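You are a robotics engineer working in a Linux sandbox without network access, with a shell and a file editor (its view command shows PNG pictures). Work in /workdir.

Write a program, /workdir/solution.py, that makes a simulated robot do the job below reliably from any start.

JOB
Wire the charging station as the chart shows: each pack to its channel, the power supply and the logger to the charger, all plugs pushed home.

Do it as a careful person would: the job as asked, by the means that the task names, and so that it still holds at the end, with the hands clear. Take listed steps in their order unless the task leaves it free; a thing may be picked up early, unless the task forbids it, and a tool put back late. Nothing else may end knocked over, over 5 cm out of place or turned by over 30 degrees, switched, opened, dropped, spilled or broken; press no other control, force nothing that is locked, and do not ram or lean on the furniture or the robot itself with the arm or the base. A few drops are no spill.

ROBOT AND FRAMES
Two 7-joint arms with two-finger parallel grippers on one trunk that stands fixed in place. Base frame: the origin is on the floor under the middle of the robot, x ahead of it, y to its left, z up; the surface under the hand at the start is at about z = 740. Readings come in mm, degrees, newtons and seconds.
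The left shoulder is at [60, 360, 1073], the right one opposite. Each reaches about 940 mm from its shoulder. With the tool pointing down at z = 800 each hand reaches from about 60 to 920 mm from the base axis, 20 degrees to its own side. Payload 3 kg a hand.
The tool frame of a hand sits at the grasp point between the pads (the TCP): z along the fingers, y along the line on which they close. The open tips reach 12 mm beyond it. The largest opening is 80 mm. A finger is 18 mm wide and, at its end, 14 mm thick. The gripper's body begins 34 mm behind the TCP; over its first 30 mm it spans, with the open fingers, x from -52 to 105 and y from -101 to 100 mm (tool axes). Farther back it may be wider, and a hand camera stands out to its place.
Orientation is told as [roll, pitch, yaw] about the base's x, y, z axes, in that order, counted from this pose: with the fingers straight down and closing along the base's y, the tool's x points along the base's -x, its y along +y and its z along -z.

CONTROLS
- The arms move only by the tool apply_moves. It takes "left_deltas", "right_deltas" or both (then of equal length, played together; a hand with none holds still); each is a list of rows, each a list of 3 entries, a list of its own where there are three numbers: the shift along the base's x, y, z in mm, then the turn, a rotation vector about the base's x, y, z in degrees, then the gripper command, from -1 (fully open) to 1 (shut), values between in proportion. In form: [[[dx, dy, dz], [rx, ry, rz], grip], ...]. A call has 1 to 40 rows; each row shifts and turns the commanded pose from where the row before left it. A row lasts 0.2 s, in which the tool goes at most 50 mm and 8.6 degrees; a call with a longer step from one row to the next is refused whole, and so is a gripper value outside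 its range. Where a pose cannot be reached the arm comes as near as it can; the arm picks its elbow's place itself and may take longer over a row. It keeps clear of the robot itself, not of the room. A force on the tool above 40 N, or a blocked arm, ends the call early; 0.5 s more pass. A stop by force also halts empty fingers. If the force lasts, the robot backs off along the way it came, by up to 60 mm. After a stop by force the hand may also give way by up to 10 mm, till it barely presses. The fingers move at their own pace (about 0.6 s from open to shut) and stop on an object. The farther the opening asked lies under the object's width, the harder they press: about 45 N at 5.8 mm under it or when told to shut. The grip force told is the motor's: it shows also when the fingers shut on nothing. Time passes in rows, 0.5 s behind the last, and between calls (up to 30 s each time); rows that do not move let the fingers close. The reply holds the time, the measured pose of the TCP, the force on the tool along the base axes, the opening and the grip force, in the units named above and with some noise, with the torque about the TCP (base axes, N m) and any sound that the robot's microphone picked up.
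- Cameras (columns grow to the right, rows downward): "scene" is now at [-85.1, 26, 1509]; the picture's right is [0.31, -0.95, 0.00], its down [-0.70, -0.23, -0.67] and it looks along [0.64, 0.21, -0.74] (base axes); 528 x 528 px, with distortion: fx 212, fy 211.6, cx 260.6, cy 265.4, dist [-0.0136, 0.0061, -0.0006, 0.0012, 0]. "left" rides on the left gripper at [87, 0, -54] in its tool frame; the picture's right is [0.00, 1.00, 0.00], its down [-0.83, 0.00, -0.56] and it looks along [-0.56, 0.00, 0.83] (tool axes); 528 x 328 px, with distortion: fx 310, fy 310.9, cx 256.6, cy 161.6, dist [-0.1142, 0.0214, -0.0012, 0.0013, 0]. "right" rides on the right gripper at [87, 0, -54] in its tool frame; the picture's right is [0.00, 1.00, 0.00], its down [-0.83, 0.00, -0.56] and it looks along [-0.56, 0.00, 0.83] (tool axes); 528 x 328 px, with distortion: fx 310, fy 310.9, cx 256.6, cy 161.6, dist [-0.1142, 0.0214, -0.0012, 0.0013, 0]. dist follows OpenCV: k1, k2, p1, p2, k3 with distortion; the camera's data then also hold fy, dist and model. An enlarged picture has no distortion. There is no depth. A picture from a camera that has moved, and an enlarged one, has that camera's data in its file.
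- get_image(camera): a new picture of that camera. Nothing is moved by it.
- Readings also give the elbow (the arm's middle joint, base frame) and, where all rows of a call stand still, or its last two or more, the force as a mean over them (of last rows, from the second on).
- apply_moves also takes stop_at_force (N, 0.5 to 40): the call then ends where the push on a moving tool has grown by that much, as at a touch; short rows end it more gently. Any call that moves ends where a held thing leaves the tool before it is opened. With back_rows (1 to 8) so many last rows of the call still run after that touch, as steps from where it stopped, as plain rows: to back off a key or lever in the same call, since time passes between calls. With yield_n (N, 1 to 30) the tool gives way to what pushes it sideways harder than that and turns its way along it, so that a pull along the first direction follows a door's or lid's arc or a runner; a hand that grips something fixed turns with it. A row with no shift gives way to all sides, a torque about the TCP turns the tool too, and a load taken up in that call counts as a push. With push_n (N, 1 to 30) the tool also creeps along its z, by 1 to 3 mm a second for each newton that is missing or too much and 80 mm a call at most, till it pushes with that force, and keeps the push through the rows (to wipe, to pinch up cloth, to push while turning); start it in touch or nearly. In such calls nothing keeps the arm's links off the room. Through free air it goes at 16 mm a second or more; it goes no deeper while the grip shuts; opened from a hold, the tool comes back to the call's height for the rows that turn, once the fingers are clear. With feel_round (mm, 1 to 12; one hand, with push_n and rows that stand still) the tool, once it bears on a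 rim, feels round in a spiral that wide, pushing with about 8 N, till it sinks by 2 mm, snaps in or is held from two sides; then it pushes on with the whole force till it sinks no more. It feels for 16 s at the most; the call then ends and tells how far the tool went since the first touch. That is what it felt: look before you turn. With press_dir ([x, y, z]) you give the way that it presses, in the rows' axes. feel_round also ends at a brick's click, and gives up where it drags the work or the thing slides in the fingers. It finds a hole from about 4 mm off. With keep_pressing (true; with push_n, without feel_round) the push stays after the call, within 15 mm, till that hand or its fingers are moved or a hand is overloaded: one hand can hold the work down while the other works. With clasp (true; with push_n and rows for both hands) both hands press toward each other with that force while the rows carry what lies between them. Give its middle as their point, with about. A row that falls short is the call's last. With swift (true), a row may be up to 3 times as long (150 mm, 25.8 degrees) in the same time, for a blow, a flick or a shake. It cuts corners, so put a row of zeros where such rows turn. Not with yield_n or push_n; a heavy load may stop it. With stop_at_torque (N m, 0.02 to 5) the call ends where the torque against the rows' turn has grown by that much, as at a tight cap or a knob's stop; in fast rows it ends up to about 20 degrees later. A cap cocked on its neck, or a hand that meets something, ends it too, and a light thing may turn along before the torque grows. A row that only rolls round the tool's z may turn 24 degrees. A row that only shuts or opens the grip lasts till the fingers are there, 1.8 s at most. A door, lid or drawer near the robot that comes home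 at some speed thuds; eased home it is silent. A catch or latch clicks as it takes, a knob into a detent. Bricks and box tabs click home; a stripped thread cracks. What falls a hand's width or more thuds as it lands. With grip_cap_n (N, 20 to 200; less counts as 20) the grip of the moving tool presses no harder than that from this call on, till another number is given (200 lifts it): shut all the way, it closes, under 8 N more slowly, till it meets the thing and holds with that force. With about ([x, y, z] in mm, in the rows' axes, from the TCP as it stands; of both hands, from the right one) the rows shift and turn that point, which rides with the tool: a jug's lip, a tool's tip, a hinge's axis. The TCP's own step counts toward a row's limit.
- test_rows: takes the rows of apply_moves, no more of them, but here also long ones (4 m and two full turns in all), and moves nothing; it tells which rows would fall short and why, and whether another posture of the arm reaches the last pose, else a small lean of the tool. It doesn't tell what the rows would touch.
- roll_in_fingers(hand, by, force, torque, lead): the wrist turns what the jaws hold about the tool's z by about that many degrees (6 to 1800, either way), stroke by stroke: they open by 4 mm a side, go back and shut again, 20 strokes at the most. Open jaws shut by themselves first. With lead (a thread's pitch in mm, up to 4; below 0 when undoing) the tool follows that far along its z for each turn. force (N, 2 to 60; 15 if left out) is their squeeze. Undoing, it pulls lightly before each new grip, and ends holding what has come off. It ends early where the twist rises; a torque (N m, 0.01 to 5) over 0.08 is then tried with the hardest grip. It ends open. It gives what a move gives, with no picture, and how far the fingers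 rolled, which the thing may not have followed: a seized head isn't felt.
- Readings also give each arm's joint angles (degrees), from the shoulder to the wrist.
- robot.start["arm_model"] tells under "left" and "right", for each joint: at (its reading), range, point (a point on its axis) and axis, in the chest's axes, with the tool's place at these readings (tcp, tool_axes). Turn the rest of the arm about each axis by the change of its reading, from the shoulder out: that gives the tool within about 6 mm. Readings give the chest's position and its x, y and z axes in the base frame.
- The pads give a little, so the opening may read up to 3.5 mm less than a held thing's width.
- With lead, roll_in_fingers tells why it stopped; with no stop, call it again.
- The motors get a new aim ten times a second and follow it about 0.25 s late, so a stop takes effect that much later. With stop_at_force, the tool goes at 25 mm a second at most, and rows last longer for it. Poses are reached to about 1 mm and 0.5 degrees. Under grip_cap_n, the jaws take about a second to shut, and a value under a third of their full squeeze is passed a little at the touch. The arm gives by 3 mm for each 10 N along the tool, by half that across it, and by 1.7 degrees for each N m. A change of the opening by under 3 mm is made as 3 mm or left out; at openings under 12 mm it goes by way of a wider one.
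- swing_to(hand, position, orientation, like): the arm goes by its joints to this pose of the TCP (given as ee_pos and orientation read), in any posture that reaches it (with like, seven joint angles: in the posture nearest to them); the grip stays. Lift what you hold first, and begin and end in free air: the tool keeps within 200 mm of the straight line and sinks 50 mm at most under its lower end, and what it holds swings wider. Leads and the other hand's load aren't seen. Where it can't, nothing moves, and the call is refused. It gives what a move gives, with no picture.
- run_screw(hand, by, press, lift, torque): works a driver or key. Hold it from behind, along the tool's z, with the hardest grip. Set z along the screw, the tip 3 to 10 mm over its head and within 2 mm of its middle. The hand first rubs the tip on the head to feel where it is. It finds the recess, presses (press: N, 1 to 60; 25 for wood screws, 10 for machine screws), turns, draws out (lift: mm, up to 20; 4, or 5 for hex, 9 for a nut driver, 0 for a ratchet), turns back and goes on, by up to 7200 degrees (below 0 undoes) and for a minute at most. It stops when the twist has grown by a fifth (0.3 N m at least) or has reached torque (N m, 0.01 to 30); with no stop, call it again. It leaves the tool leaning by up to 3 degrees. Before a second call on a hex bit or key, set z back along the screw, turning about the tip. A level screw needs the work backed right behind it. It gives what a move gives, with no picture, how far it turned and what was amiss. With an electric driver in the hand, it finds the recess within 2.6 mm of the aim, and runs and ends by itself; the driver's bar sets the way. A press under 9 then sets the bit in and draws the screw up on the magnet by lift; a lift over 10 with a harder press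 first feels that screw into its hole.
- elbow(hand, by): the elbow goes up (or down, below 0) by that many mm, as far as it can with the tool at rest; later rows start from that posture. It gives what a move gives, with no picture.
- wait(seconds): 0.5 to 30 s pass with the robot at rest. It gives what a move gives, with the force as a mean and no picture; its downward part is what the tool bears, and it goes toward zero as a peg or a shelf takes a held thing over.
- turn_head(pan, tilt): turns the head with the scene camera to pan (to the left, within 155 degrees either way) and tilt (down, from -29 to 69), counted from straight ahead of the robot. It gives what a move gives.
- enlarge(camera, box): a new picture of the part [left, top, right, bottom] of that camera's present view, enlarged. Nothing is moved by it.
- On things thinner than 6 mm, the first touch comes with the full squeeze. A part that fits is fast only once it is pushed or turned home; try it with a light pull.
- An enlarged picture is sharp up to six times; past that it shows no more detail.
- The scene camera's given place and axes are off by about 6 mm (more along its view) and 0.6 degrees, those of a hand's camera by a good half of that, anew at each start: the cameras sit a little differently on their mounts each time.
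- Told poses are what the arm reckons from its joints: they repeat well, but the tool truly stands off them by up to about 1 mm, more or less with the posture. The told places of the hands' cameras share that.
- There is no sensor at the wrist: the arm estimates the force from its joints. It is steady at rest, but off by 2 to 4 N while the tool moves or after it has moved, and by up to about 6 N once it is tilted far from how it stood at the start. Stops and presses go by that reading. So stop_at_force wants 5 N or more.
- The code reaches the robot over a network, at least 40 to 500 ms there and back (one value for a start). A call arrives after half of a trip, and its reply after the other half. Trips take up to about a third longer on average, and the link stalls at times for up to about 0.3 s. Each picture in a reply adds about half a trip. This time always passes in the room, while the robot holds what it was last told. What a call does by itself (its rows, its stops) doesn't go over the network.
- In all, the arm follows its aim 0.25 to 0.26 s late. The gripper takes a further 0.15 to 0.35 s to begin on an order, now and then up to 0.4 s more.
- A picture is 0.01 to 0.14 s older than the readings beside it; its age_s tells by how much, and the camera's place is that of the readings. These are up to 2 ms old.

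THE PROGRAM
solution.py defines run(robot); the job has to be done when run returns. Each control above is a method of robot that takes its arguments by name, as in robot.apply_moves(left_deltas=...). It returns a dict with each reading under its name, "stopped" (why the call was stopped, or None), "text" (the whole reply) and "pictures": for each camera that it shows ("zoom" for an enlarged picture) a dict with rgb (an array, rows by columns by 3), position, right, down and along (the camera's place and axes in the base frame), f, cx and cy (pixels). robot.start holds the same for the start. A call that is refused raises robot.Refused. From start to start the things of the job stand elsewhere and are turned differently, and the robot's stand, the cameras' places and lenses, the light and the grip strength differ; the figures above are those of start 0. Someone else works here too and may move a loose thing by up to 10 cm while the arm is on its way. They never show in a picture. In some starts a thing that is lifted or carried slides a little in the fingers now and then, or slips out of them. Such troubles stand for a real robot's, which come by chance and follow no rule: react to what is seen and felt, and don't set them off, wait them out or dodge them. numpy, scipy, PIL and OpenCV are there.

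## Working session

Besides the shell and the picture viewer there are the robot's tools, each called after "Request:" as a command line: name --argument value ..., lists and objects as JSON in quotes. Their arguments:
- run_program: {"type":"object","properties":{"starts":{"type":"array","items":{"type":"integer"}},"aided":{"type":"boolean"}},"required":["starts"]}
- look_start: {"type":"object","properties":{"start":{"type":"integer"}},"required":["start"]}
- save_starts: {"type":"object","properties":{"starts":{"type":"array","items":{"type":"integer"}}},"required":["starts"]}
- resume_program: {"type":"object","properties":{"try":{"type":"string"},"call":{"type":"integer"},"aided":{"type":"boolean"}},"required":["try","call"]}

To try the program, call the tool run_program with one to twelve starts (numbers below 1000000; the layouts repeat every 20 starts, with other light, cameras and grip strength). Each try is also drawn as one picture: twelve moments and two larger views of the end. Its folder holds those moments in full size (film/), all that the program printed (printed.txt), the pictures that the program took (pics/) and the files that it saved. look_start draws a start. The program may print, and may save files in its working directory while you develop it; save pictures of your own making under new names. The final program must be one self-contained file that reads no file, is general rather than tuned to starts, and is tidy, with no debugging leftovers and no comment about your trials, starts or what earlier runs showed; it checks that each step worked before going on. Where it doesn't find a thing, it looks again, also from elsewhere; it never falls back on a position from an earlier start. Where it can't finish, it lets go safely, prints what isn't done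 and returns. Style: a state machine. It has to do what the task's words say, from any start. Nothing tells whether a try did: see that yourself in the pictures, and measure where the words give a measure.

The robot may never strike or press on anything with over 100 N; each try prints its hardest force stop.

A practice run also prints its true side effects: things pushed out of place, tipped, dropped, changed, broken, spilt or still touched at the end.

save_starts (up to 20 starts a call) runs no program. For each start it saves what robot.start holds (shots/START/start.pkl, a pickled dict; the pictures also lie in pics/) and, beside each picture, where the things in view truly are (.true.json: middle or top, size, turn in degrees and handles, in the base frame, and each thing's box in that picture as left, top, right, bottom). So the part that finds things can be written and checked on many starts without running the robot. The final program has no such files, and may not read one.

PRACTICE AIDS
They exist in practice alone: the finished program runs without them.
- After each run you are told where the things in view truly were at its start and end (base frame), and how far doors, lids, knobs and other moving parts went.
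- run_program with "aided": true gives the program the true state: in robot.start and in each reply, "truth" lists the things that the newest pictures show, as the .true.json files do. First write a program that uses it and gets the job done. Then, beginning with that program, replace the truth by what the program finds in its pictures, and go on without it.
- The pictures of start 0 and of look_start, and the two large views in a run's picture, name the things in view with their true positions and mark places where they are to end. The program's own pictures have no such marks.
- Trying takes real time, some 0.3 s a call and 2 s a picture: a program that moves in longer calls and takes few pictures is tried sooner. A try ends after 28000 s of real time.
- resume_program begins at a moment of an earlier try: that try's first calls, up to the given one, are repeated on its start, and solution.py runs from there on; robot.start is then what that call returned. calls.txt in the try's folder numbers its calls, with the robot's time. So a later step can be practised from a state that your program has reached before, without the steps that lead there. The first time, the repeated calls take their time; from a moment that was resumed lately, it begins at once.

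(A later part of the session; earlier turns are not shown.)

```bash
cd /workdir && cat src/c_leads.py
```

```text
# --------------------------------------------------------------------------
# Seeing plugs and cords
# --------------------------------------------------------------------------
STRIDE = 4.0


def distance_to(mask):
    return cv2.distanceTransform((~mask).astype(np.uint8), cv2.DIST_L2, 5)


def colour_classes(rgb, on_wood, blur):
    """Share of each lead colour in each pixel, judged against the wood around it."""
    rgb = np.maximum(cv2.GaussianBlur(np.asarray(rgb, np.float32), (0, 0), 0.5), 0) + 3
    r, g, b = np.moveaxis(rgb, -1, 0)
    redness, yellowness = 1 - g / r, 1 - b / g
    wood = on_wood & (yellowness > 0.13) & (yellowness < 0.5) & (redness > 0) & (redness < 0.27) & (r > 35)
    typical = np.median(rgb[wood], 0) if wood.sum() > 50 else np.array([130.0, 110.0, 75.0])
    wood = (wood & (b / r < 1.12 * typical[2] / typical[0])).astype(np.float32)
    local = ((cv2.GaussianBlur(rgb * wood[..., None], (0, 0), blur) + 0.01 * typical)
             / (cv2.GaussianBlur(wood, (0, 0), blur) + 0.01)[..., None])
    light = r / local[..., 0]
    black = ramp(light, 0.55, 0.25)
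    yellow = ramp(yellowness - 1 + typical[2] / typical[1], 0.12, 0.36) * ramp(redness, 0.55, 0.42) * ramp(light, 0.3, 0.45)
    red = ramp(redness, 0.28, 0.55) * ramp(yellowness, 0.7, 0.5) * ramp(light, 0.15, 0.3)
    white = ramp(b / r * local[..., 0] / local[..., 2], 1.06, 1.28) * ramp(light, 0.45, 0.7)
    return {'yellow': yellow, 'red': red, 'white': white, 'black': black * (1 - red)}


def bar_surface(rear, front, width, height, squareness, spacing):
    """Middles and outward area vectors of patches that cover a rounded bar along x."""
    half = np.array([front - rear, width, height]) / 2
    middles, areas = [], []
    for axis, side in itertools.product(range(3), (-1, 1)):
        ticks = [[side] if k == axis else np.linspace(-1, 1, max(2, round(2 * half[k] / spacing)) + 1) for k in range(3)]
        p = np.stack(np.meshgrid(*ticks, indexing='ij'), -1).squeeze(axis)
        section = (abs(p[..., 1]) ** squareness + abs(p[..., 2]) ** squareness) ** (1 / squareness)
        p = half * p / ((abs(p[..., 0]) ** 20 + section ** 20) ** (1 / 20))[..., None]
        middle = (p[1:, 1:] + p[:-1, :-1] + p[1:, :-1] + p[:-1, 1:]).reshape(-1, 3) / 4
        area = np.cross(p[1:, 1:] - p[:-1, :-1], p[1:, :-1] - p[:-1, 1:]).reshape(-1, 3) / 2
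        middles.append(middle + [(rear + front) / 2, 0, 0])
        areas.append(area * np.sign((area * middle).sum(1))[:, None])
    return np.vstack(middles), np.vstack(areas)


def plug_parts(kind, spacing):
    """Surfaces of a plug as (colour, weight, middles, areas); the body comes first."""
    rear, shoulder, tip, width = PLUG_SIZE[kind]
    parts = [(kind, 1.0, (rear, shoulder, width, PLUG_HEIGHT, 2 if kind == 'black' else 14)),
             ('black', 1.0, (rear - RELIEF, rear, 7, 7, 2)),
             (CORD_COLOUR[kind], 1.5, (rear - RELIEF - 12, rear - RELIEF, 4, 4, 2))]
    if kind == 'yellow':
        parts.append((kind, 0.6, (shoulder, tip, 14, 7, 14)))
    return [(colour, weight, *bar_surface(*bar, spacing)) for colour, weight, bar in parts]


def cover(view, field, middles, areas, places, axes):
    """Sum of a field over the outline of a surface, for many poses; and the outline's area."""
    points = middles @ axes.transpose(0, 2, 1) + places[:, None]
    sight = view.camera.pos - points
    distance = norm(sight)
    facing = np.maximum((areas @ axes.transpose(0, 2, 1) * sight).sum(-1), 0) / distance
    facing *= (norm(view.camera.pos - places.mean(0)) / distance) ** 2
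    return (sample(field, view.project(points)) * facing).sum(1), facing.sum(1)


def match_plug(view, fields, parts, rows):
    """Evidence for a plug at poses given as rows of (x, y, z, yaw, pitch, roll), and the most that it could be."""
    axes = Rotation.from_euler('ZYX', rows[:, 3:], degrees=True).as_matrix()
    return sum(weight * np.array(cover(view, fields[colour], middles, areas, rows[:, :3], axes))
               for colour, weight, middles, areas in parts)


def climb(score, start, steps, rounds):
    """Maximise a function of many parameter rows at once, by ever finer patterns."""
    best, steps = np.array(start, float), np.array(steps, float)
    pattern = grid(*[(0, -1, 1) if step else [0] for step in steps])
    for _ in range(rounds):
        for _ in range(8):
            values = score(best + pattern * steps)
            if values.argmax() == 0:
                break
            best = best + pattern[values.argmax()] * steps
        steps /= 2
    return best, values.max()


class TableMap:
    """The table top as seen from one place, laid out flat and sorted into colours."""

    def __init__(self, views, x_range, y_range, step, bulky=False):
        self.camera, self.step = views[0].camera, step
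        self.corner = np.array([x_range[1], y_range[1], CORD_RADIUS])
        points = plane_points(self.corner, [0, -1, 0], [-1, 0, 0], (0, np.ptp(y_range)), (0, np.ptp(x_range)), step)
        margins = np.array([view.margin(points) for view in views])
        self.rgb = np.choose(margins.argmax(0)[..., None], [view.colours(points) for view in views])
        x, y = points[..., 0], points[..., 1]
        seen = margins.max(0) > 1
        station = (x > -7.5) & (abs(y) < 345)
        table = seen & ~station & (x > TABLE_FRONT) & (y < TABLE_LEFT)
        self.classes = colour_classes(self.rgb, table, 10 / step)
        foreign = np.where(table, sum(self.classes.values()) + (self.rgb[..., 1] > self.rgb[..., 0] + 15) > 0.3, ~station)
        foreign |= distance_to(foreign) * step < 1.5
        self.bulky = table & (distance_to((distance_to(~foreign) * step > 21) & ~station | bulky) * step < 28) & foreign
        table &= ~self.bulky
        seen &= ~(self.bulky & (y < 0) & (x > TABLE_FRONT + 30))
        for colour, where in (('yellow', seen & (x < 2)), ('red', seen & (x < 2)), ('white', table), ('black', table)):
            self.classes[colour] = self.classes[colour] * where
        self.bare = table * np.clip(1 - sum(self.classes.values()), 0, 1)
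        self.station = station

    def project(self, points):
        sight = np.asarray(points, float) - self.camera.pos
        flat = self.camera.pos[:2] + sight[..., :2] * ((CORD_RADIUS - self.camera.pos[2]) / sight[..., 2])[..., None]
        return (self.corner[:2] - flat)[..., ::-1] / self.step

    def place(self, uv, z):
        """The point at height z that shows at a pixel."""
        flat = self.corner[:2] - np.asarray(uv, float)[..., ::-1] * self.step
        share = (self.camera.pos[2] - np.asarray(z, float)) / (self.camera.pos[2] - CORD_RADIUS)
        xy = self.camera.pos[:2] + (flat - self.camera.pos[:2]) * share[..., None]
        return np.concatenate([xy, np.broadcast_to(z, xy.shape[:-1])[..., None]], -1)

    def outline(self, points, grow=0.0):
        mask = np.zeros(self.bare.shape, np.uint8)
        cv2.fillConvexPoly(mask, cv2.convexHull(np.round(self.project(points)).astype(np.int32)), 1)
        size = 2 * int(grow / self.step) + 1
        return cv2.dilate(mask, np.ones((size, size), np.uint8)) > 0

    def fields(self, kind, spacing, taken=None):
        """Evidence for and against each part of a plug of this kind, pixel by pixel."""
        fields = {}
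        for colour in {kind, 'black', CORD_COLOUR[kind]}:
            others = sum(share for name, share in self.classes.items() if name != colour)
            field = self.classes[colour] - self.bare - 0.25 * others
            if taken is not None:
                field = np.where(taken, -0.5, field)
            fields[colour] = cv2.GaussianBlur(field.astype(np.float32), (0, 0), 0.45 * spacing / self.step)
        return fields

    def fit_plug(self, kind, fields, spacing, starts):
        """Best pose of a plug lying flat, from rows of (x, y, heading); with the share that shows."""
        parts = plug_parts(kind, spacing)

        def match(rows):
            return match_plug(self, fields, parts, np.insert(rows, [2, 3, 3], [PLUG_HEIGHT / 2, 0, 0], 1))

        values = match(starts)[0]
        first = starts[values.argmax()]
        other = abs(wrap(starts[:, 2] - first[2])) > 50
        seeds = [first] + ([starts[other][values[other].argmax()]] if other.any() else [])
        best, _ = max((climb(lambda rows: match(rows)[0], seed, (2, 2, 8), 4) for seed in seeds), key=lambda result: result[1])
        return level_pose([best[0], best[1], PLUG_HEIGHT / 2, wrap(best[2])]), np.divide(*match(best[None]))[0]

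    def find_plugs(self, kind, known):
        """All loose plugs of a kind as (pose, quality), the clearest first.

        Where a plug is known to have lain, a part of it showing is enough.
        """
        taken = np.zeros(self.bare.shape, bool)
        found = []
        for _ in range(14):
            blobs = cv2.GaussianBlur((self.classes[kind] * ~taken).astype(np.float32), (0, 0), 6 / self.step)
            if blobs.max() < 0.42:
                break
            x, y, _ = self.place(np.unravel_index(blobs.argmax(), blobs.shape)[::-1], PLUG_HEIGHT / 2)
            starts = np.array([(*((x, y, 0) + turn(heading) @ (along, across, 0))[:2], heading)
                               for heading, along, across in grid(range(0, 360, 20), (-2, 4, 10), (-3, 0, 3))])
            pose, quality = self.fit_plug(kind, self.fields(kind, 3.0, taken), 3.0, starts)
            if quality > 0.3:
                found.append((pose, quality))
                taken |= self.outline(pose(plug_corners(kind)))
            else:
                taken |= self.outline(grid((x - 4, x + 4), (y - 4, y + 4), [PLUG_HEIGHT / 2]))
        for old in known:
            if all(norm(pose.pos - old.pos) > 13 for pose, _ in found):
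                starts = [*old.pos[:2], old.yaw] + grid(*[range(-9, 10, 3)] * 2, (-15, 0, 15))
                pose, quality = self.fit_plug(kind, self.fields(kind, 3.0), 3.0, starts)
                if quality > 0.15 and all(norm(other.pos - pose.pos) > 13 for other, _ in found):
                    found.append((pose, quality))
        return sorted(found, key=lambda plug: -plug[1])

    def centre_on_cord(self, kind, pose):
        """The sideways shift that brings a hand's pose over the nearest cord of this kind, or None."""
        across = np.arange(-7, 7.1, 0.5)
        flat = Pose([*pose.pos[:2], CORD_RADIUS + 0.5], turn(pose.yaw))
        share = sample(self.classes[CORD_COLOUR[kind]], self.project(flat(grid(range(-4, 5), across, [0]))))
        profile = ndimage.gaussian_filter1d(share.reshape(9, -1).mean(0), 3)
        best = np.argmax(profile - 0.04 * abs(across))
        return across[best] * flat.axes[:, 1] if profile[best] > 0.35 else None

    def follow_cord(self, kind, poses, taken=None):
        """Follow the cord from the first of these plugs; taken is the pixel path of another cord of that colour.

        Returns the best pixel path of a cord's length, and (cost, pixel path) of a cord to each other plug.
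        """
        own = self.classes[CORD_COLOUR[kind]].astype(np.float32)
        if taken is not None:
            line = cv2.polylines(np.zeros(own.shape, np.uint8), [np.round(taken).astype(np.int32)], False, 1)
            own = own * ramp(distance_to(line > 0) * self.step, CORD_RADIUS, CORD_RADIUS + 1.5)
        own = cv2.GaussianBlur(own, (0, 0), 1.0 / self.step)
        toll = (1 - ramp(own, 0.1, 0.85)) * (0.45 + 1.3 * (self.bare + self.station))
        tails = np.array([pose([[PLUG_SIZE[kind][0] - RELIEF - back, 0, 0] for back in (2, 8)]) for pose in poses])
        droop = tails[:, 0, 2] - PLUG_HEIGHT / 2
        tails = self.project(tails)
        outward = np.arctan2(*(tails[:, 1] - tails[:, 0]).T[::-1])
        bends = np.radians([-32, -20, -12, -6, -2.5, 0, 2.5, 6, 12, 20, 32])
        starts = grid((-2, 0, 2), (-2, 0, 2), (-0.25, 0, 0.25))
        uv, angle, cost = tails[0, 0] + starts[:, :2] / self.step, outward[0] + starts[:, 2], 0.1 * norm(starts)
        history, best = [(uv, None)], [(np.inf, 0, 0)] * len(poses)
        for n in range(1, int((CORD_LENGTH + droop[0] + droop.max() + 50) / STRIDE)):
            parent = np.repeat(np.arange(len(cost)), len(bends))
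            bend = np.tile(bends, len(cost))
            angle = angle[parent] + bend
            uv = uv[parent] + STRIDE / self.step * np.c_[np.cos(angle), np.sin(angle)]
            cost = cost[parent] + 0.45 + sample(toll - 0.45, uv) + 9 * bend ** 2
            order = np.argsort(cost)
            cells = np.round(np.c_[uv[order] * self.step / 2.5, angle[order] / 0.2]).astype(np.int64)
            keep = order[np.sort(np.unique(cells @ [1 << 40, 1 << 20, 1], return_index=True)[1])[:600]]
            uv, angle, cost = uv[keep], angle[keep], cost[keep]
            history.append((uv, parent[keep]))
            for k in range(1, len(poses)):
                excess = (n + 1) * STRIDE - CORD_LENGTH - droop[0] - droop[k]
                total = (cost + (excess / (18 + 0.25 * (droop[0] + droop[k]))) ** 2
                         + 0.35 * self.step * norm(uv - tails[k, 0]) + 3 * (1 + np.cos(angle - outward[k])))
                best[k] = min(best[k], (total.min(), n, total.argmin()))

        def path(n, i):
            points = []
            for places, parents in history[n::-1]:
                points.append(places[i])
                i = None if parents is None else parents[i]
            return np.array(points[::-1])

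        return path(int(CORD_LENGTH / STRIDE), 0), [(total, path(n, i)) for total, n, i in best[1:]]


def plug_corners(kind):
    rear, shoulder, tip, width = PLUG_SIZE[kind]
    return np.vstack([grid((rear, shoulder), (-width / 2, width / 2), (-PLUG_HEIGHT / 2, PLUG_HEIGHT / 2)),
                      grid([tip], (1.5 - width / 2, width / 2 - 1.5), (-3, 3))])


def locate_plug(maps, kind, old, sight):
    """The pose of a plug in close views, or None. It may be propped up, hang by its cord or lie on its side.

    old: where it would be if it lay flat, as seen along sight. The last view is the one from the hand's way down.
    """
    parts, corners = plug_parts(kind, 2.5), plug_corners(kind)
    fields = [near.fields(kind, 2.5) for near in maps]

    def match(rows):
        return sum(match_plug(near, field, parts, rows) for near, field in zip(maps, fields))

    def score(rows):
        lowest = rows[:, 2] + (Rotation.from_euler('ZYX', rows[:, 3:], degrees=True).as_matrix()[:, 2] @ corners.T).min(1)
        return match(rows)[0] - 12 * np.minimum(lowest, 0) ** 2 - 0.4 * abs(rows[:, 4]) - 0.15 * abs(rows[:, 5])

    starts = np.array([[*(old([along, across, 0]) + rise * sight / sight[2]), old.yaw + yaw, pitch, roll]
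                       for along, across, rise, yaw, pitch, roll in grid(
                           (-5, 0, 5), (-4, 0, 4), (0, 4, 9, 15, 22, 30), (-24, -12, 0, 12, 24), (-15, 0, 20, 40),
                           [0] if kind == 'black' else (0, 90))])
    best, _ = climb(score, starts[score(starts).argmax()], (2, 2, 2, 6, 8, 0 if kind == 'black' else 16), 3)
    if best[2] < PLUG_HEIGHT / 2 + 3.5 and abs(best[4]) < 9 and abs(best[5]) < 30:
        pose, quality = maps[-1].fit_plug(kind, fields[-1], 2.5, best[None, [0, 1, 3]])
    else:
        pose, quality = Pose(best[:3], turn(best[3], best[4])), np.divide(*match(best[None]))[0]
    astray = norm(np.cross(pose.pos - old.pos, sight / norm(sight)))
    return pose if quality > 0.3 and astray < 9 and abs(wrap(pose.yaw - old.yaw)) < 35 else None


def gauge_plug(view, kind, expected):
    """Pose in the hand's frame of the plug between the fingers, and how clearly its outline shows."""
    rgb = np.maximum(cv2.GaussianBlur(view.rgb.astype(np.float32), (0, 0), 1.0), 0) + 3
    r, g, b = np.moveaxis(rgb, -1, 0)
    if kind == 'yellow':
        share = ramp(1 - b / g, 0.27, 0.42) * ramp(g / r, 0.45, 0.58) * ramp(g / r, 1.15, 1.0)
        share *= ramp(g / np.percentile(g[share >= min(share.max(), 0.9)], 70), 0.35, 0.6)
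    elif kind == 'white':
        wood = np.median((b / r)[:len(rgb) // 6])
        share = ramp(b / r / wood, 1.2, 1.42) * ramp(g / np.percentile(g, 80), 0.3, 0.5)
    else:
        share = ramp(np.log(r / np.percentile(r, 85)), -0.7, -1.5)
    scale = view.f[0] / norm(view.camera.pos - expected.pos)
    best = np.array([*expected.pos, expected.pitch])
    prior = best.copy()
    for blur, steps in ((1.3, (1.5, 0.5, 1, 4)), (0.5, (0.6, 0.3, 0.4, 1.5))):
        parts = plug_parts(kind, 1.5 * blur)[:2]
        field = -2.5 * blur * scale ** 2 * ndimage.gaussian_laplace(share, blur * scale)

        def edge_length(rows):
            axes = np.array([turn(0, pitch) for pitch in rows[:, 3]])
            return sum(cover(view, field, middles, areas, rows[:, :3], axes)[0] * (1 if colour == kind else -1)
                       for colour, _, middles, areas in parts)

        def score(rows):
            return edge_length(rows) - (((rows - prior) / (4, 1, 4, 10)) ** 2).sum(1)

        if blur > 1:
            starts = prior + grid(range(-6, 7, 3), [0], range(-8, 9, 2), range(-24, 25, 6))
            best = starts[score(starts).argmax()]
        best, _ = climb(score, best, steps, 3)
    return Pose(best[:3], turn(0, best[3])), edge_length(best[None])[0]
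```

```bash
cd /workdir && cat src/d_model.py src/f_robot.py
```

```text
# --------------------------------------------------------------------------
# What lies on the table
# --------------------------------------------------------------------------
class Plug:
    """One end of a lead."""

    def __init__(self, kind):
        self.kind = kind
        self.mate = None
        self.rivals = {}        # for plugs that it may have been taken for, the log odds that it was not
        self.pose = None        # where it was last seen or left
        self.seen = False
        self.handled = False    # its lead was moved since the last survey
        self.socket = None      # the socket that it sits in
        self.goal = None        # the socket that it is meant for
        self.firm = False       # it has snapped in and is not suspected of having come out
        self.pressed = False    # no lead was moved since it was last pushed home
        self.cord = None        # points along its cord, from this end on
        self.whole = False      # the cord could be followed to the mate
        self.doubt = 0.0        # how little of its cord shows where it should begin
        self.under = {}         # for each other plug, how much its cord weighs on this one's
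        self.threading = {}     # for each other plug, the signed count of its cord's crossings over this one's
        self.beneath = set()    # plugs whose cords run over this plug
        self.tries = []         # grasps that were tried on it
        self.made_room_for = None

    @property
    def waiting(self):
        """It was taken out for the sake of another plug, which has yet to have its turn."""
        other = self.made_room_for
        return other is not None and other.socket is None and len(other.tries) < 3

    @property
    def tail(self):
        return self.pose([PLUG_SIZE[self.kind][0] - RELIEF, 0, 0])

    @property
    def sweep_z(self):
        """The height at which fingertips just pass over it."""
        return self.pose(plug_corners(self.kind))[:, 2].max() + SWEEP_Z - PLUG_HEIGHT


class Way(enum.Enum):
    """Ways to take a plug."""
    PLUG_IN = 'by its body, to plug it in'
    SHIFT = 'by its body, to lay it down in a better place'
    PULL = 'by its cord, to draw it into the open'
    DRAG = 'with shut fingertips on its top, to draw it into the open'
    PRESS = 'by its body, to press it home again'
    UNPLUG = 'by its body, to take it out of its socket'


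def join(first, second):
    first.mate, second.mate = second, first


def pairings(a, b):
    """The leads of two plugs as they are thought to be, and as they would be if the two were taken for each other."""
    return ((a, a.mate), (b, b.mate)), ((a, b.mate), (b, a.mate))


def exchange_mates(a, b):
    for lead in pairings(a, b)[1]:
        join(*lead)


def surprise(plug, pose):
    """How unlikely it is that a plug has got to a pose since it was last seen or left."""
    if plug.pose is None:
        return 0.0
    moved = norm(pose.pos - plug.pose.pos)
    return np.interp(moved, (0, 5, 40, 150, 600), (0, 0.5, 8, 12, 20)) * (0.4 if plug.handled else 1)


def trace_links(table, kind, poses):
    """The cords from plugs at these poses: a stretch from each, and the (cost, pixel path) between each two."""
    stretches, paths = [], {}
    for i, pose in enumerate(poses):
        others = [j for j in range(len(poses)) if j != i]
        stretch, results = table.follow_cord(kind, [pose] + [poses[j] for j in others])
        stretches.append(stretch)
        paths.update({(i, j): result for j, result in zip(others, results)})
    for i, j in itertools.combinations(range(len(poses)), 2):
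        cost, path = paths[i, j]
        if paths[j, i][0] < cost:
            cost, path = paths[j, i][0], paths[j, i][1][::-1]
        paths[i, j], paths[j, i] = (cost, path), (cost, path[::-1])
    return stretches, paths


def match_plugs(table, plugs):
    """Tell which of the plugs in view is which, by their cords and by where they last were."""
    kind = plugs[0].kind
    loose = [plug for plug in plugs if plug.socket is None]
    found = table.find_plugs(kind, [plug.pose for plug in loose if plug.pose])[:min(len(loose) + 2, 9)] if loose else []
    seated = [plug for plug in plugs if plug.socket is not None]
    poses = [pose for pose, _ in found] + [plug.pose for plug in seated]
    stretches, paths = trace_links(table, kind, poses)
    absent = len(poses)
    link = np.full((absent + 1, absent + 1), 40.0)
    for (i, j), (cost, _) in paths.items():
        link[i, j] = min(cost, 40) + 0.01 * norm(poses[i].pos - poses[j].pos)
    choices = list(range(len(found))) + [absent] * max(len(loose) - len(found), 0)
    orders = np.array(list(itertools.permutations(choices, len(loose))), int)
    index = {plug: orders[:, n] for n, plug in enumerate(loose)}
    index.update({plug: np.full(len(orders), len(found) + n) for n, plug in enumerate(seated)})
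    total = sum(link[index[plug], index[plug.mate]] for plug in plugs) / 2
    for plug in loose:
        costs = [surprise(plug, pose) + 40 * (1 - quality) for pose, quality in found]
        total = total + np.array(costs + [40.0] * (len(seated) + 1))[index[plug]]
    chosen = {plug: index[plug][total.argmin()] for plug in plugs}
    shown = {plug: poses[i] for plug, i in chosen.items() if i != absent}
    settle_mates(table, shown, lambda a, b: link[chosen[a], chosen[b]])
    for plug, i in chosen.items():
        plug.seen = plug in shown
        cost, path = paths.get((i, chosen[plug.mate]), (np.inf, None))
        plug.whole = cost < 38
        plug.cord = path if plug.whole else stretches[i][:36] if plug.seen else None
        if plug.seen:
            plug.pose, plug.handled = poses[i], False
            plug.doubt = 1 - sample(table.classes[CORD_COLOUR[kind]], stretches[i][2:12]).mean() + 0.2 * (not plug.whole)
    for plug in plugs:
        if plug.mate.seen and not plug.seen:
            guess_from_cord(table, plug, stretches[chosen[plug.mate]])


def length_misfit(table, kind, leads):
    """How badly two cords between these pairs of poses fit their true length, if they may share no stretch."""
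    def follow(first, last, taken=None):
        cost, path = table.follow_cord(kind, [first, last], taken)[1][0]
        along = STRIDE * np.arange(len(path))
        points = table.place(path, np.maximum(hanging_height(first, along), hanging_height(last, along[::-1])))
        points[[0, -1]] = [end([PLUG_SIZE[kind][0] - RELIEF + 3, 0, 0]) for end in (first, last)]
        return 0.3 * cost + 2.5 * np.log1p(((norm(np.diff(points, axis=0)).sum() - CORD_LENGTH) / 4) ** 2), path

    misfits = []
    for one, other in (leads, leads[::-1]):
        misfit, path = follow(*other, follow(*one[::-1])[1])
        misfits.append(misfit + follow(*one, path)[0])
    return min(misfits)


def settle_mates(table, shown, link):
    """Let two leads exchange ends if their cords show that they were mixed up.

    Two plugs that neither their places nor their cords tell apart for sure become rivals.
    From then on their cords are measured each time that they lie anew.
    """
    for a, b in itertools.permutations(shown, 2):
        now, other = ([link(*lead) for lead in leads] for leads in pairings(a, b))
        if b is not a.mate and max(other) < 17 and sum(other) < sum(now) - 9:
            exchange_mates(a, b)
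    stirred = {plug for plug, pose in shown.items() if plug.handled or not plug.pose or surprise(plug, pose) > 1}
    for a, b in itertools.combinations(shown, 2):
        ends = {a, b, a.mate, b.mate}
        now, other = (sum(link(*lead) for lead in leads) for leads in pairings(a, b))
        if b is a.mate or other > now + 9:
            a.rivals.pop(b, None)
            continue
        by_place = sum(surprise(p, shown[q]) - surprise(p, shown[p]) for p, q in ((a, b), (b, a)))
        if a.socket is None and b.socket is None and {a, b} & stirred and by_place < 9:
            limit = abs(a.rivals.get(b, np.inf))
            a.rivals[b] = np.clip(by_place, -limit, limit)
        if a.rivals.get(b, np.inf) < 25 and ends & stirred and ends <= set(shown):
            misfits = [length_misfit(table, a.kind, [(shown[p], shown[q]) for p, q in leads]) for leads in pairings(a, b)]
            odds = a.rivals[b] + np.clip(other - now + misfits[1] - misfits[0], -8, 8)
            if odds < 0:
                exchange_mates(a, b)
            a.rivals[b] = abs(odds)


def guess_from_cord(table, plug, path):
    """Put a plug that does not show at the end of the cord that comes from its mate."""
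    inner, tail = table.place(path[[-4, -1]], PLUG_HEIGHT / 2)
    plug.pose = Pose(tail, turn(np.degrees(np.arctan2(*(tail - inner)[1::-1])))) @ Pose([24, 0, 0], np.eye(3))
    plug.cord, plug.mate.cord = path[::-1], path
    plug.whole = plug.mate.whole = plug.handled = True


def sort_layers(table, plugs):
    """Where two cords cross, tell from the colour there which of them lies on top.

    A crossing weighs the more, the nearer it is to the two plugs.
    """
    for plug, other in itertools.permutations(plugs, 2):
        plug.under[other] = plug.threading[other] = 0
        if other is plug.mate or plug.cord is None or other.cord is None:
            continue
        apart = norm(plug.cord[:, None] - other.cord) * table.step
        runs, count = ndimage.label(ndimage.binary_dilation(apart.min(1) < 2.9))
        shown = [sample(table.classes[CORD_COLOUR[end.kind]], plug.cord) * (apart.min(1) < 2.9) for end in (other, plug)]
        mine, theirs = STRIDE * np.arange(len(plug.cord)), STRIDE * apart.argmin(1)
        weight = (0.35 + 0.65 * ramp(mine, 260, 100)) * (0.6 + ramp(theirs, 150, 30) * (other.socket is None))
        signs = np.r_[crossings(*(table.place(end.cord, 0.0) for end in (plug, other))), 0]
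        for run in (runs == n for n in range(1, count + 1)):
            lead = (shown[0] - shown[1])[run & (apart.min(1) < 2.9)]
            covered = ramp(lead.max() + lead.min(), -0.3, 0.3)
            plug.under[other] = max(plug.under[other], covered * weight[run].max())
            plug.threading[other] += covered * signs[run].sum()


def hanging_height(end, along):
    """Height of a cord at some distance from the plug at this pose."""
    span = 35 if end.pos[2] < SOCKET_Z / 2 else 230
    return CORD_RADIUS + (end.pos[2] - CORD_RADIUS) * np.cos(np.pi / 2 * ramp(along, 0, span)) ** 2


def raise_cords(table, plugs):
    """Turn the cords' pixel paths into points, lifted where they leave a plug or climb over one."""
    lying = [plug for plug in plugs if plug.seen and plug.socket is None]
    for plug in plugs:
        plug.beneath = set()
    for plug in plugs:
        if plug.cord is None:
            continue
        path = plug.cord
        along = STRIDE * np.arange(len(path))
        z = np.maximum(hanging_height(plug.pose, along), hanging_height(plug.mate.pose, along[::-1]) if plug.whole else 0)
        shows = sample(table.classes[CORD_COLOUR[plug.kind]], path) > 0.5
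        for under in lying:
            rear, shoulder, _, width = PLUG_SIZE[under.kind]
            x, y, _ = under.pose.inverse()(table.place(path, np.maximum(z, PLUG_HEIGHT + CORD_RADIUS))).T
            over = shows & (x > rear) & (x < shoulder + 3) & (abs(y) < width / 2)
            if under in (plug, plug.mate):
                over &= (along if under is plug else along[::-1]) > 40
            if over.sum() >= 2:
                under.beneath.add(plug)
                gap = abs(along[:, None] - along[over]).min(1)
                z = np.maximum(z, CORD_RADIUS + PLUG_HEIGHT * np.cos(np.pi / 2 * ramp(gap, 0, 55)) ** 2)
        plug.cord = table.place(path, z)


class Obstacles:
    """What is on the table around one plug: solid things as heights on a grid of 1 mm, cords as points."""
    CORNER = np.array([-400, -540])

    def __init__(self, table, plugs, around):
        self.z = np.zeros((560, 1080), np.float32)
        rows = [np.zeros((0, 5))]
        for plug in plugs:
            if plug.cord is not None:
                along = STRIDE * np.arange(len(plug.cord))
                ends = [(plug, along), (plug.mate, along[::-1])][:1 + plug.whole]
                rows.append(np.c_[plug.cord, np.min([arc + 999 * (end.socket is None) for end, arc in ends], 0),
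                                  np.min([arc + 999 * (end is not around) for end, arc in ends], 0)])
            if plug.cord is not None and plug is not around:
                rear = PLUG_SIZE[plug.kind][0]
                self.add_solid(plug.pose(plug_corners(plug.kind)), plug.pose.pos[2] + PLUG_HEIGHT / 2)
                self.add_solid(plug.pose(grid((rear, rear - RELIEF), (-3, 3), [0])), plug.pose.pos[2] + 3.5)
        rows = np.vstack(rows)
        self.cords = rows[:, :3]
        self.play = rows[:, 3]      # length of cord to the nearest plug that sits in a socket
        self.own = rows[:, 4]       # length of cord to the plug itself
        self.loops = [plug for plug in plugs if plug.whole and None not in (plug.socket, plug.mate.socket)]
        self.lying = [plug for plug in plugs if plug.pose and plug.socket is None and plug not in (around, around.mate)]
        for front, middle, half, top in STATION_BLOCKS:
            self.add_solid(grid((front, 150), (middle - half, middle + half), [0]), top)
        places = table.place(np.argwhere(table.bulky)[:, ::-1], 10.0)
        cells = self.cells(places[places[:, 1] < 0])
        self.z[cells] = np.maximum(self.z[cells], 30)
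        self.tight, self.loose = (cv2.dilate(self.z, cv2.getStructuringElement(cv2.MORPH_ELLIPSE, (n, n))) for n in (3, 9))
        taken = self.z > 0
        taken[self.cells(self.cords[self.own > 140])] = True
        self.room = distance_to(taken)

    def cells(self, points):
        index = np.round(points[..., :2] - self.CORNER).astype(int)
        return np.clip(index[..., 0], 0, len(self.z) - 1), np.clip(index[..., 1], 0, self.z.shape[1] - 1)

    def add_solid(self, corners, top):
        mask = np.zeros(self.z.shape, np.uint8)
        cv2.fillConvexPoly(mask, cv2.convexHull(np.stack(self.cells(corners)[::-1], -1).astype(np.int32)), 1)
        np.maximum(self.z, mask * np.float32(top), out=self.z)

    def clearance(self, pose, opening):
        """How far a hand must be raised to clear the solid things, and how narrowly it then passes them."""
        tips, rest = (pose(points) for points in hand_underside(opening))
        at_tips, at_rest = self.cells(tips), self.cells(rest)
        rise = max(0, (self.tight[at_tips] + 0.3 - tips[:, 2]).max(), (self.tight[at_rest] + 2 - rest[:, 2]).max())
        graze = (max(0, (self.loose[at_tips] - tips[:, 2]).max() - rise)
                 + max(0, (self.loose[at_rest] + 4 - rest[:, 2]).max() - rise))
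        return rise, min(graze, 14.0)

    def cords_around(self, pose, chosen):
        """The chosen cord points near a hand: how far ahead and to the left of its fingertips, how high, and their play."""
        x, y, z = ((self.cords - pose([0, 0, -FINGER_TIP]) * [1, 1, 0]) @ turn(pose.yaw)).T
        near = chosen & (np.hypot(x, y) < 70)
        return x[near], y[near], z[near], self.play[near]

    def cords_beside(self, pose, chosen):
        """Sideways offset, height and play of the chosen cord points that lie abreast of the fingers."""
        x, y, z, play = self.cords_around(pose, chosen)
        abreast = (x < 11.5) & (x > z * np.tan(np.radians(pose.pitch)) - 11.5)
        return y[abreast], z[abreast], play[abreast]


@functools.lru_cache(None)
def hand_underside(opening):
    """Points of the fingertips with the gap between them, and of the rest of the hand."""
    inner = opening / 2
    tips = grid(np.linspace(-9, 9, 7), np.linspace(0, inner + FINGER, 11), [-FINGER_TIP])
    rest = np.vstack([grid((-10, -5, 0, 5, 10), [inner + y], [z]) for y, z in ((14, 5), (17, 9), (20, 13), (23, 18), (26, 22))]
                     + [grid([-9], inner + np.array([0, 7, 14]), (0, 12, 24)),
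                        grid((-22, 22), np.linspace(0, 101, 14), [34]), grid((-31, 31), np.linspace(0, 101, 14), [50]),
                        grid((30, 52), (0, 16), [46]), grid((-105, -97, -80), (0, 8, 16), [48])])
    return [np.vstack([points, points * [1, -1, 1]]) for points in (tips, rest)]


# --------------------------------------------------------------------------
# The robot
# --------------------------------------------------------------------------
class Setback(Exception):
    """A step did not work out."""


class Link:
    """The robot, with its latest readings and the sounds that it has heard."""

    def __init__(self, robot):
        self.robot, self.readings, self.sounds = robot, robot.start, []

    def call(self, control, **arguments):
        try:
            reply = getattr(self.robot, control)(**arguments)
        except self.robot.Refused as refusal:
            raise Setback(f'{control} was refused: {refusal}')
        if 'left_ee_pos' in reply:
            self.readings = reply
        self.sounds += [line for line in reply['text'].splitlines() if line.startswith('heard')]
        return reply

    def heard(self, sound):
        """How often this sound was heard since it was last asked for."""
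        count = sum(line.count(sound) for line in self.sounds)
        self.sounds = [line.replace(sound, '') for line in self.sounds]
        return count

    def picture(self, camera, box=None):
        reply = self.call('enlarge', camera=camera, box=box) if box else self.call('get_image', camera=camera)
        return View(reply['pictures']['zoom' if box else camera])


class Arm:
    """One arm with its hand and camera. Poses are those of the hand in the station's frame."""

    def __init__(self, link, side):
        self.link, self.side = link, side
        self.frame = BASE                           # the station as this arm reckons it
        self.mount = None                           # correction of its camera's place
        self.opening = 80.0
        self.start_posture = list(self.reading('joint angles'))

    def reading(self, name):
        return self.link.readings[f'{self.side}_{name}']

    @property
    def told_pose(self):
        return Pose(self.reading('ee_pos'), turn(*self.reading('orientation')[::-1]))

    @property
    def pose(self):
        return self.frame.inverse() @ self.told_pose

    def reach(self, pose):
        """How far this pose lies within the arm's outer and inner limits."""
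        told = self.frame @ pose
        wrist = told([0, 0, 207]) - SHOULDER[self.side]
        along = wrist @ told.axes
        return min(719.4 - np.hypot(along[2], norm(along[:2]) - 88), norm(wrist[:2]) - 300)

    def within_reach(self, pose):
        """The pose, drawn back from the station where it would stretch the arm straight."""
        return max((pose.shifted([-back, 0, 0]) for back in range(0, 121, 10)), key=lambda near: min(self.reach(near), 15))

    def rows(self, poses, step):
        rows, now, grip = [], self.told_pose, float(np.clip(1 - self.opening / 40, -1, 1))
        for pose in poses:
            goal = self.frame @ pose
            shift = goal.pos - now.pos
            spin = Rotation.from_matrix(goal.axes @ now.axes.T).as_rotvec(degrees=True)
            count = int(max(norm(shift) / step, norm(spin) / 7.5)) + 1
            rows += [[(shift / count).tolist(), (spin / count).tolist(), grip]] * count
            now = goal
        return rows + [[[0, 0, 0], [0, 0, 0], grip]]

    def play(self, rows, **options):
        """Run rows; returns whether they were stopped."""
        for first in range(0, len(rows), 40):
            if self.link.call('apply_moves', **{f'{self.side}_deltas': rows[first:first + 40]}, **options)['stopped']:
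                return True
        return False

    def move(self, *poses, step=45.0, **options):
        """Go through the poses and make sure that the last one is reached."""
        self.play(self.rows(poses, step), **options)
        miss = poses[-1].inverse() @ self.pose
        if norm(miss.pos) > 4 or Rotation.from_matrix(miss.axes).magnitude() > 0.06:
            raise Setback(f'the {self.side} hand did not get there')

    def feel(self, *poses, force, step=5.0):
        """Go through the poses until the hand touches something; returns whether it did."""
        return self.play(self.rows(poses, step), stop_at_force=force)

    def grip(self, opening):
        """Open or shut the fingers; returns the width that they come to."""
        self.opening = opening
        self.play(self.rows([], 1) * 2)
        return self.reading('width')

    def look(self, box=None):
        return self.link.picture(self.side, box).seen_from(self.frame, self.mount)

    def above(self, z):
        pose = self.pose
        return pose.shifted([0, 0, max(z - pose.pos[2], 0)])

    def parking(self):
        return self.frame.inverse() @ Pose(PARKING[self.side], np.eye(3))

    @property
    def parked(self):
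        return norm(self.told_pose.pos - PARKING[self.side]) < 15

    def park(self):
        """Get out of the head camera's sight. The hand opens and rises over the sockets, so that cords slip off it."""
        x, y, z = self.pose.pos
        if z < CARRY_Z - 10:
            self.play(self.rows([self.above(CARRY_Z - 6)], 20))
        if z < CLEAR_Z - 10:
            self.opening = max(self.opening, 50)
            rise = [Pose([max(x, SLACK_X), y, height], turn(self.pose.yaw)) for height in (max(z, 90), CLEAR_Z)]
            self.play(self.rows([self.within_reach(pose) for pose in rise], 20))
        if not self.parked:
            self.play(self.rows([self.above(CLEAR_Z), self.parking()], 45))
        if not self.parked and self.pose.pos[2] > CLEAR_Z - 40:
            self.link.call('swing_to', hand=self.side, position=list(PARKING[self.side]), orientation=[0, 0, 0],
                           like=self.start_posture)
        if not self.parked:
            self.move(self.parking())
        if self.reading('elbow')[2] < LOW_ELBOW:
            self.link.call('elbow', hand=self.side, by=240)
```

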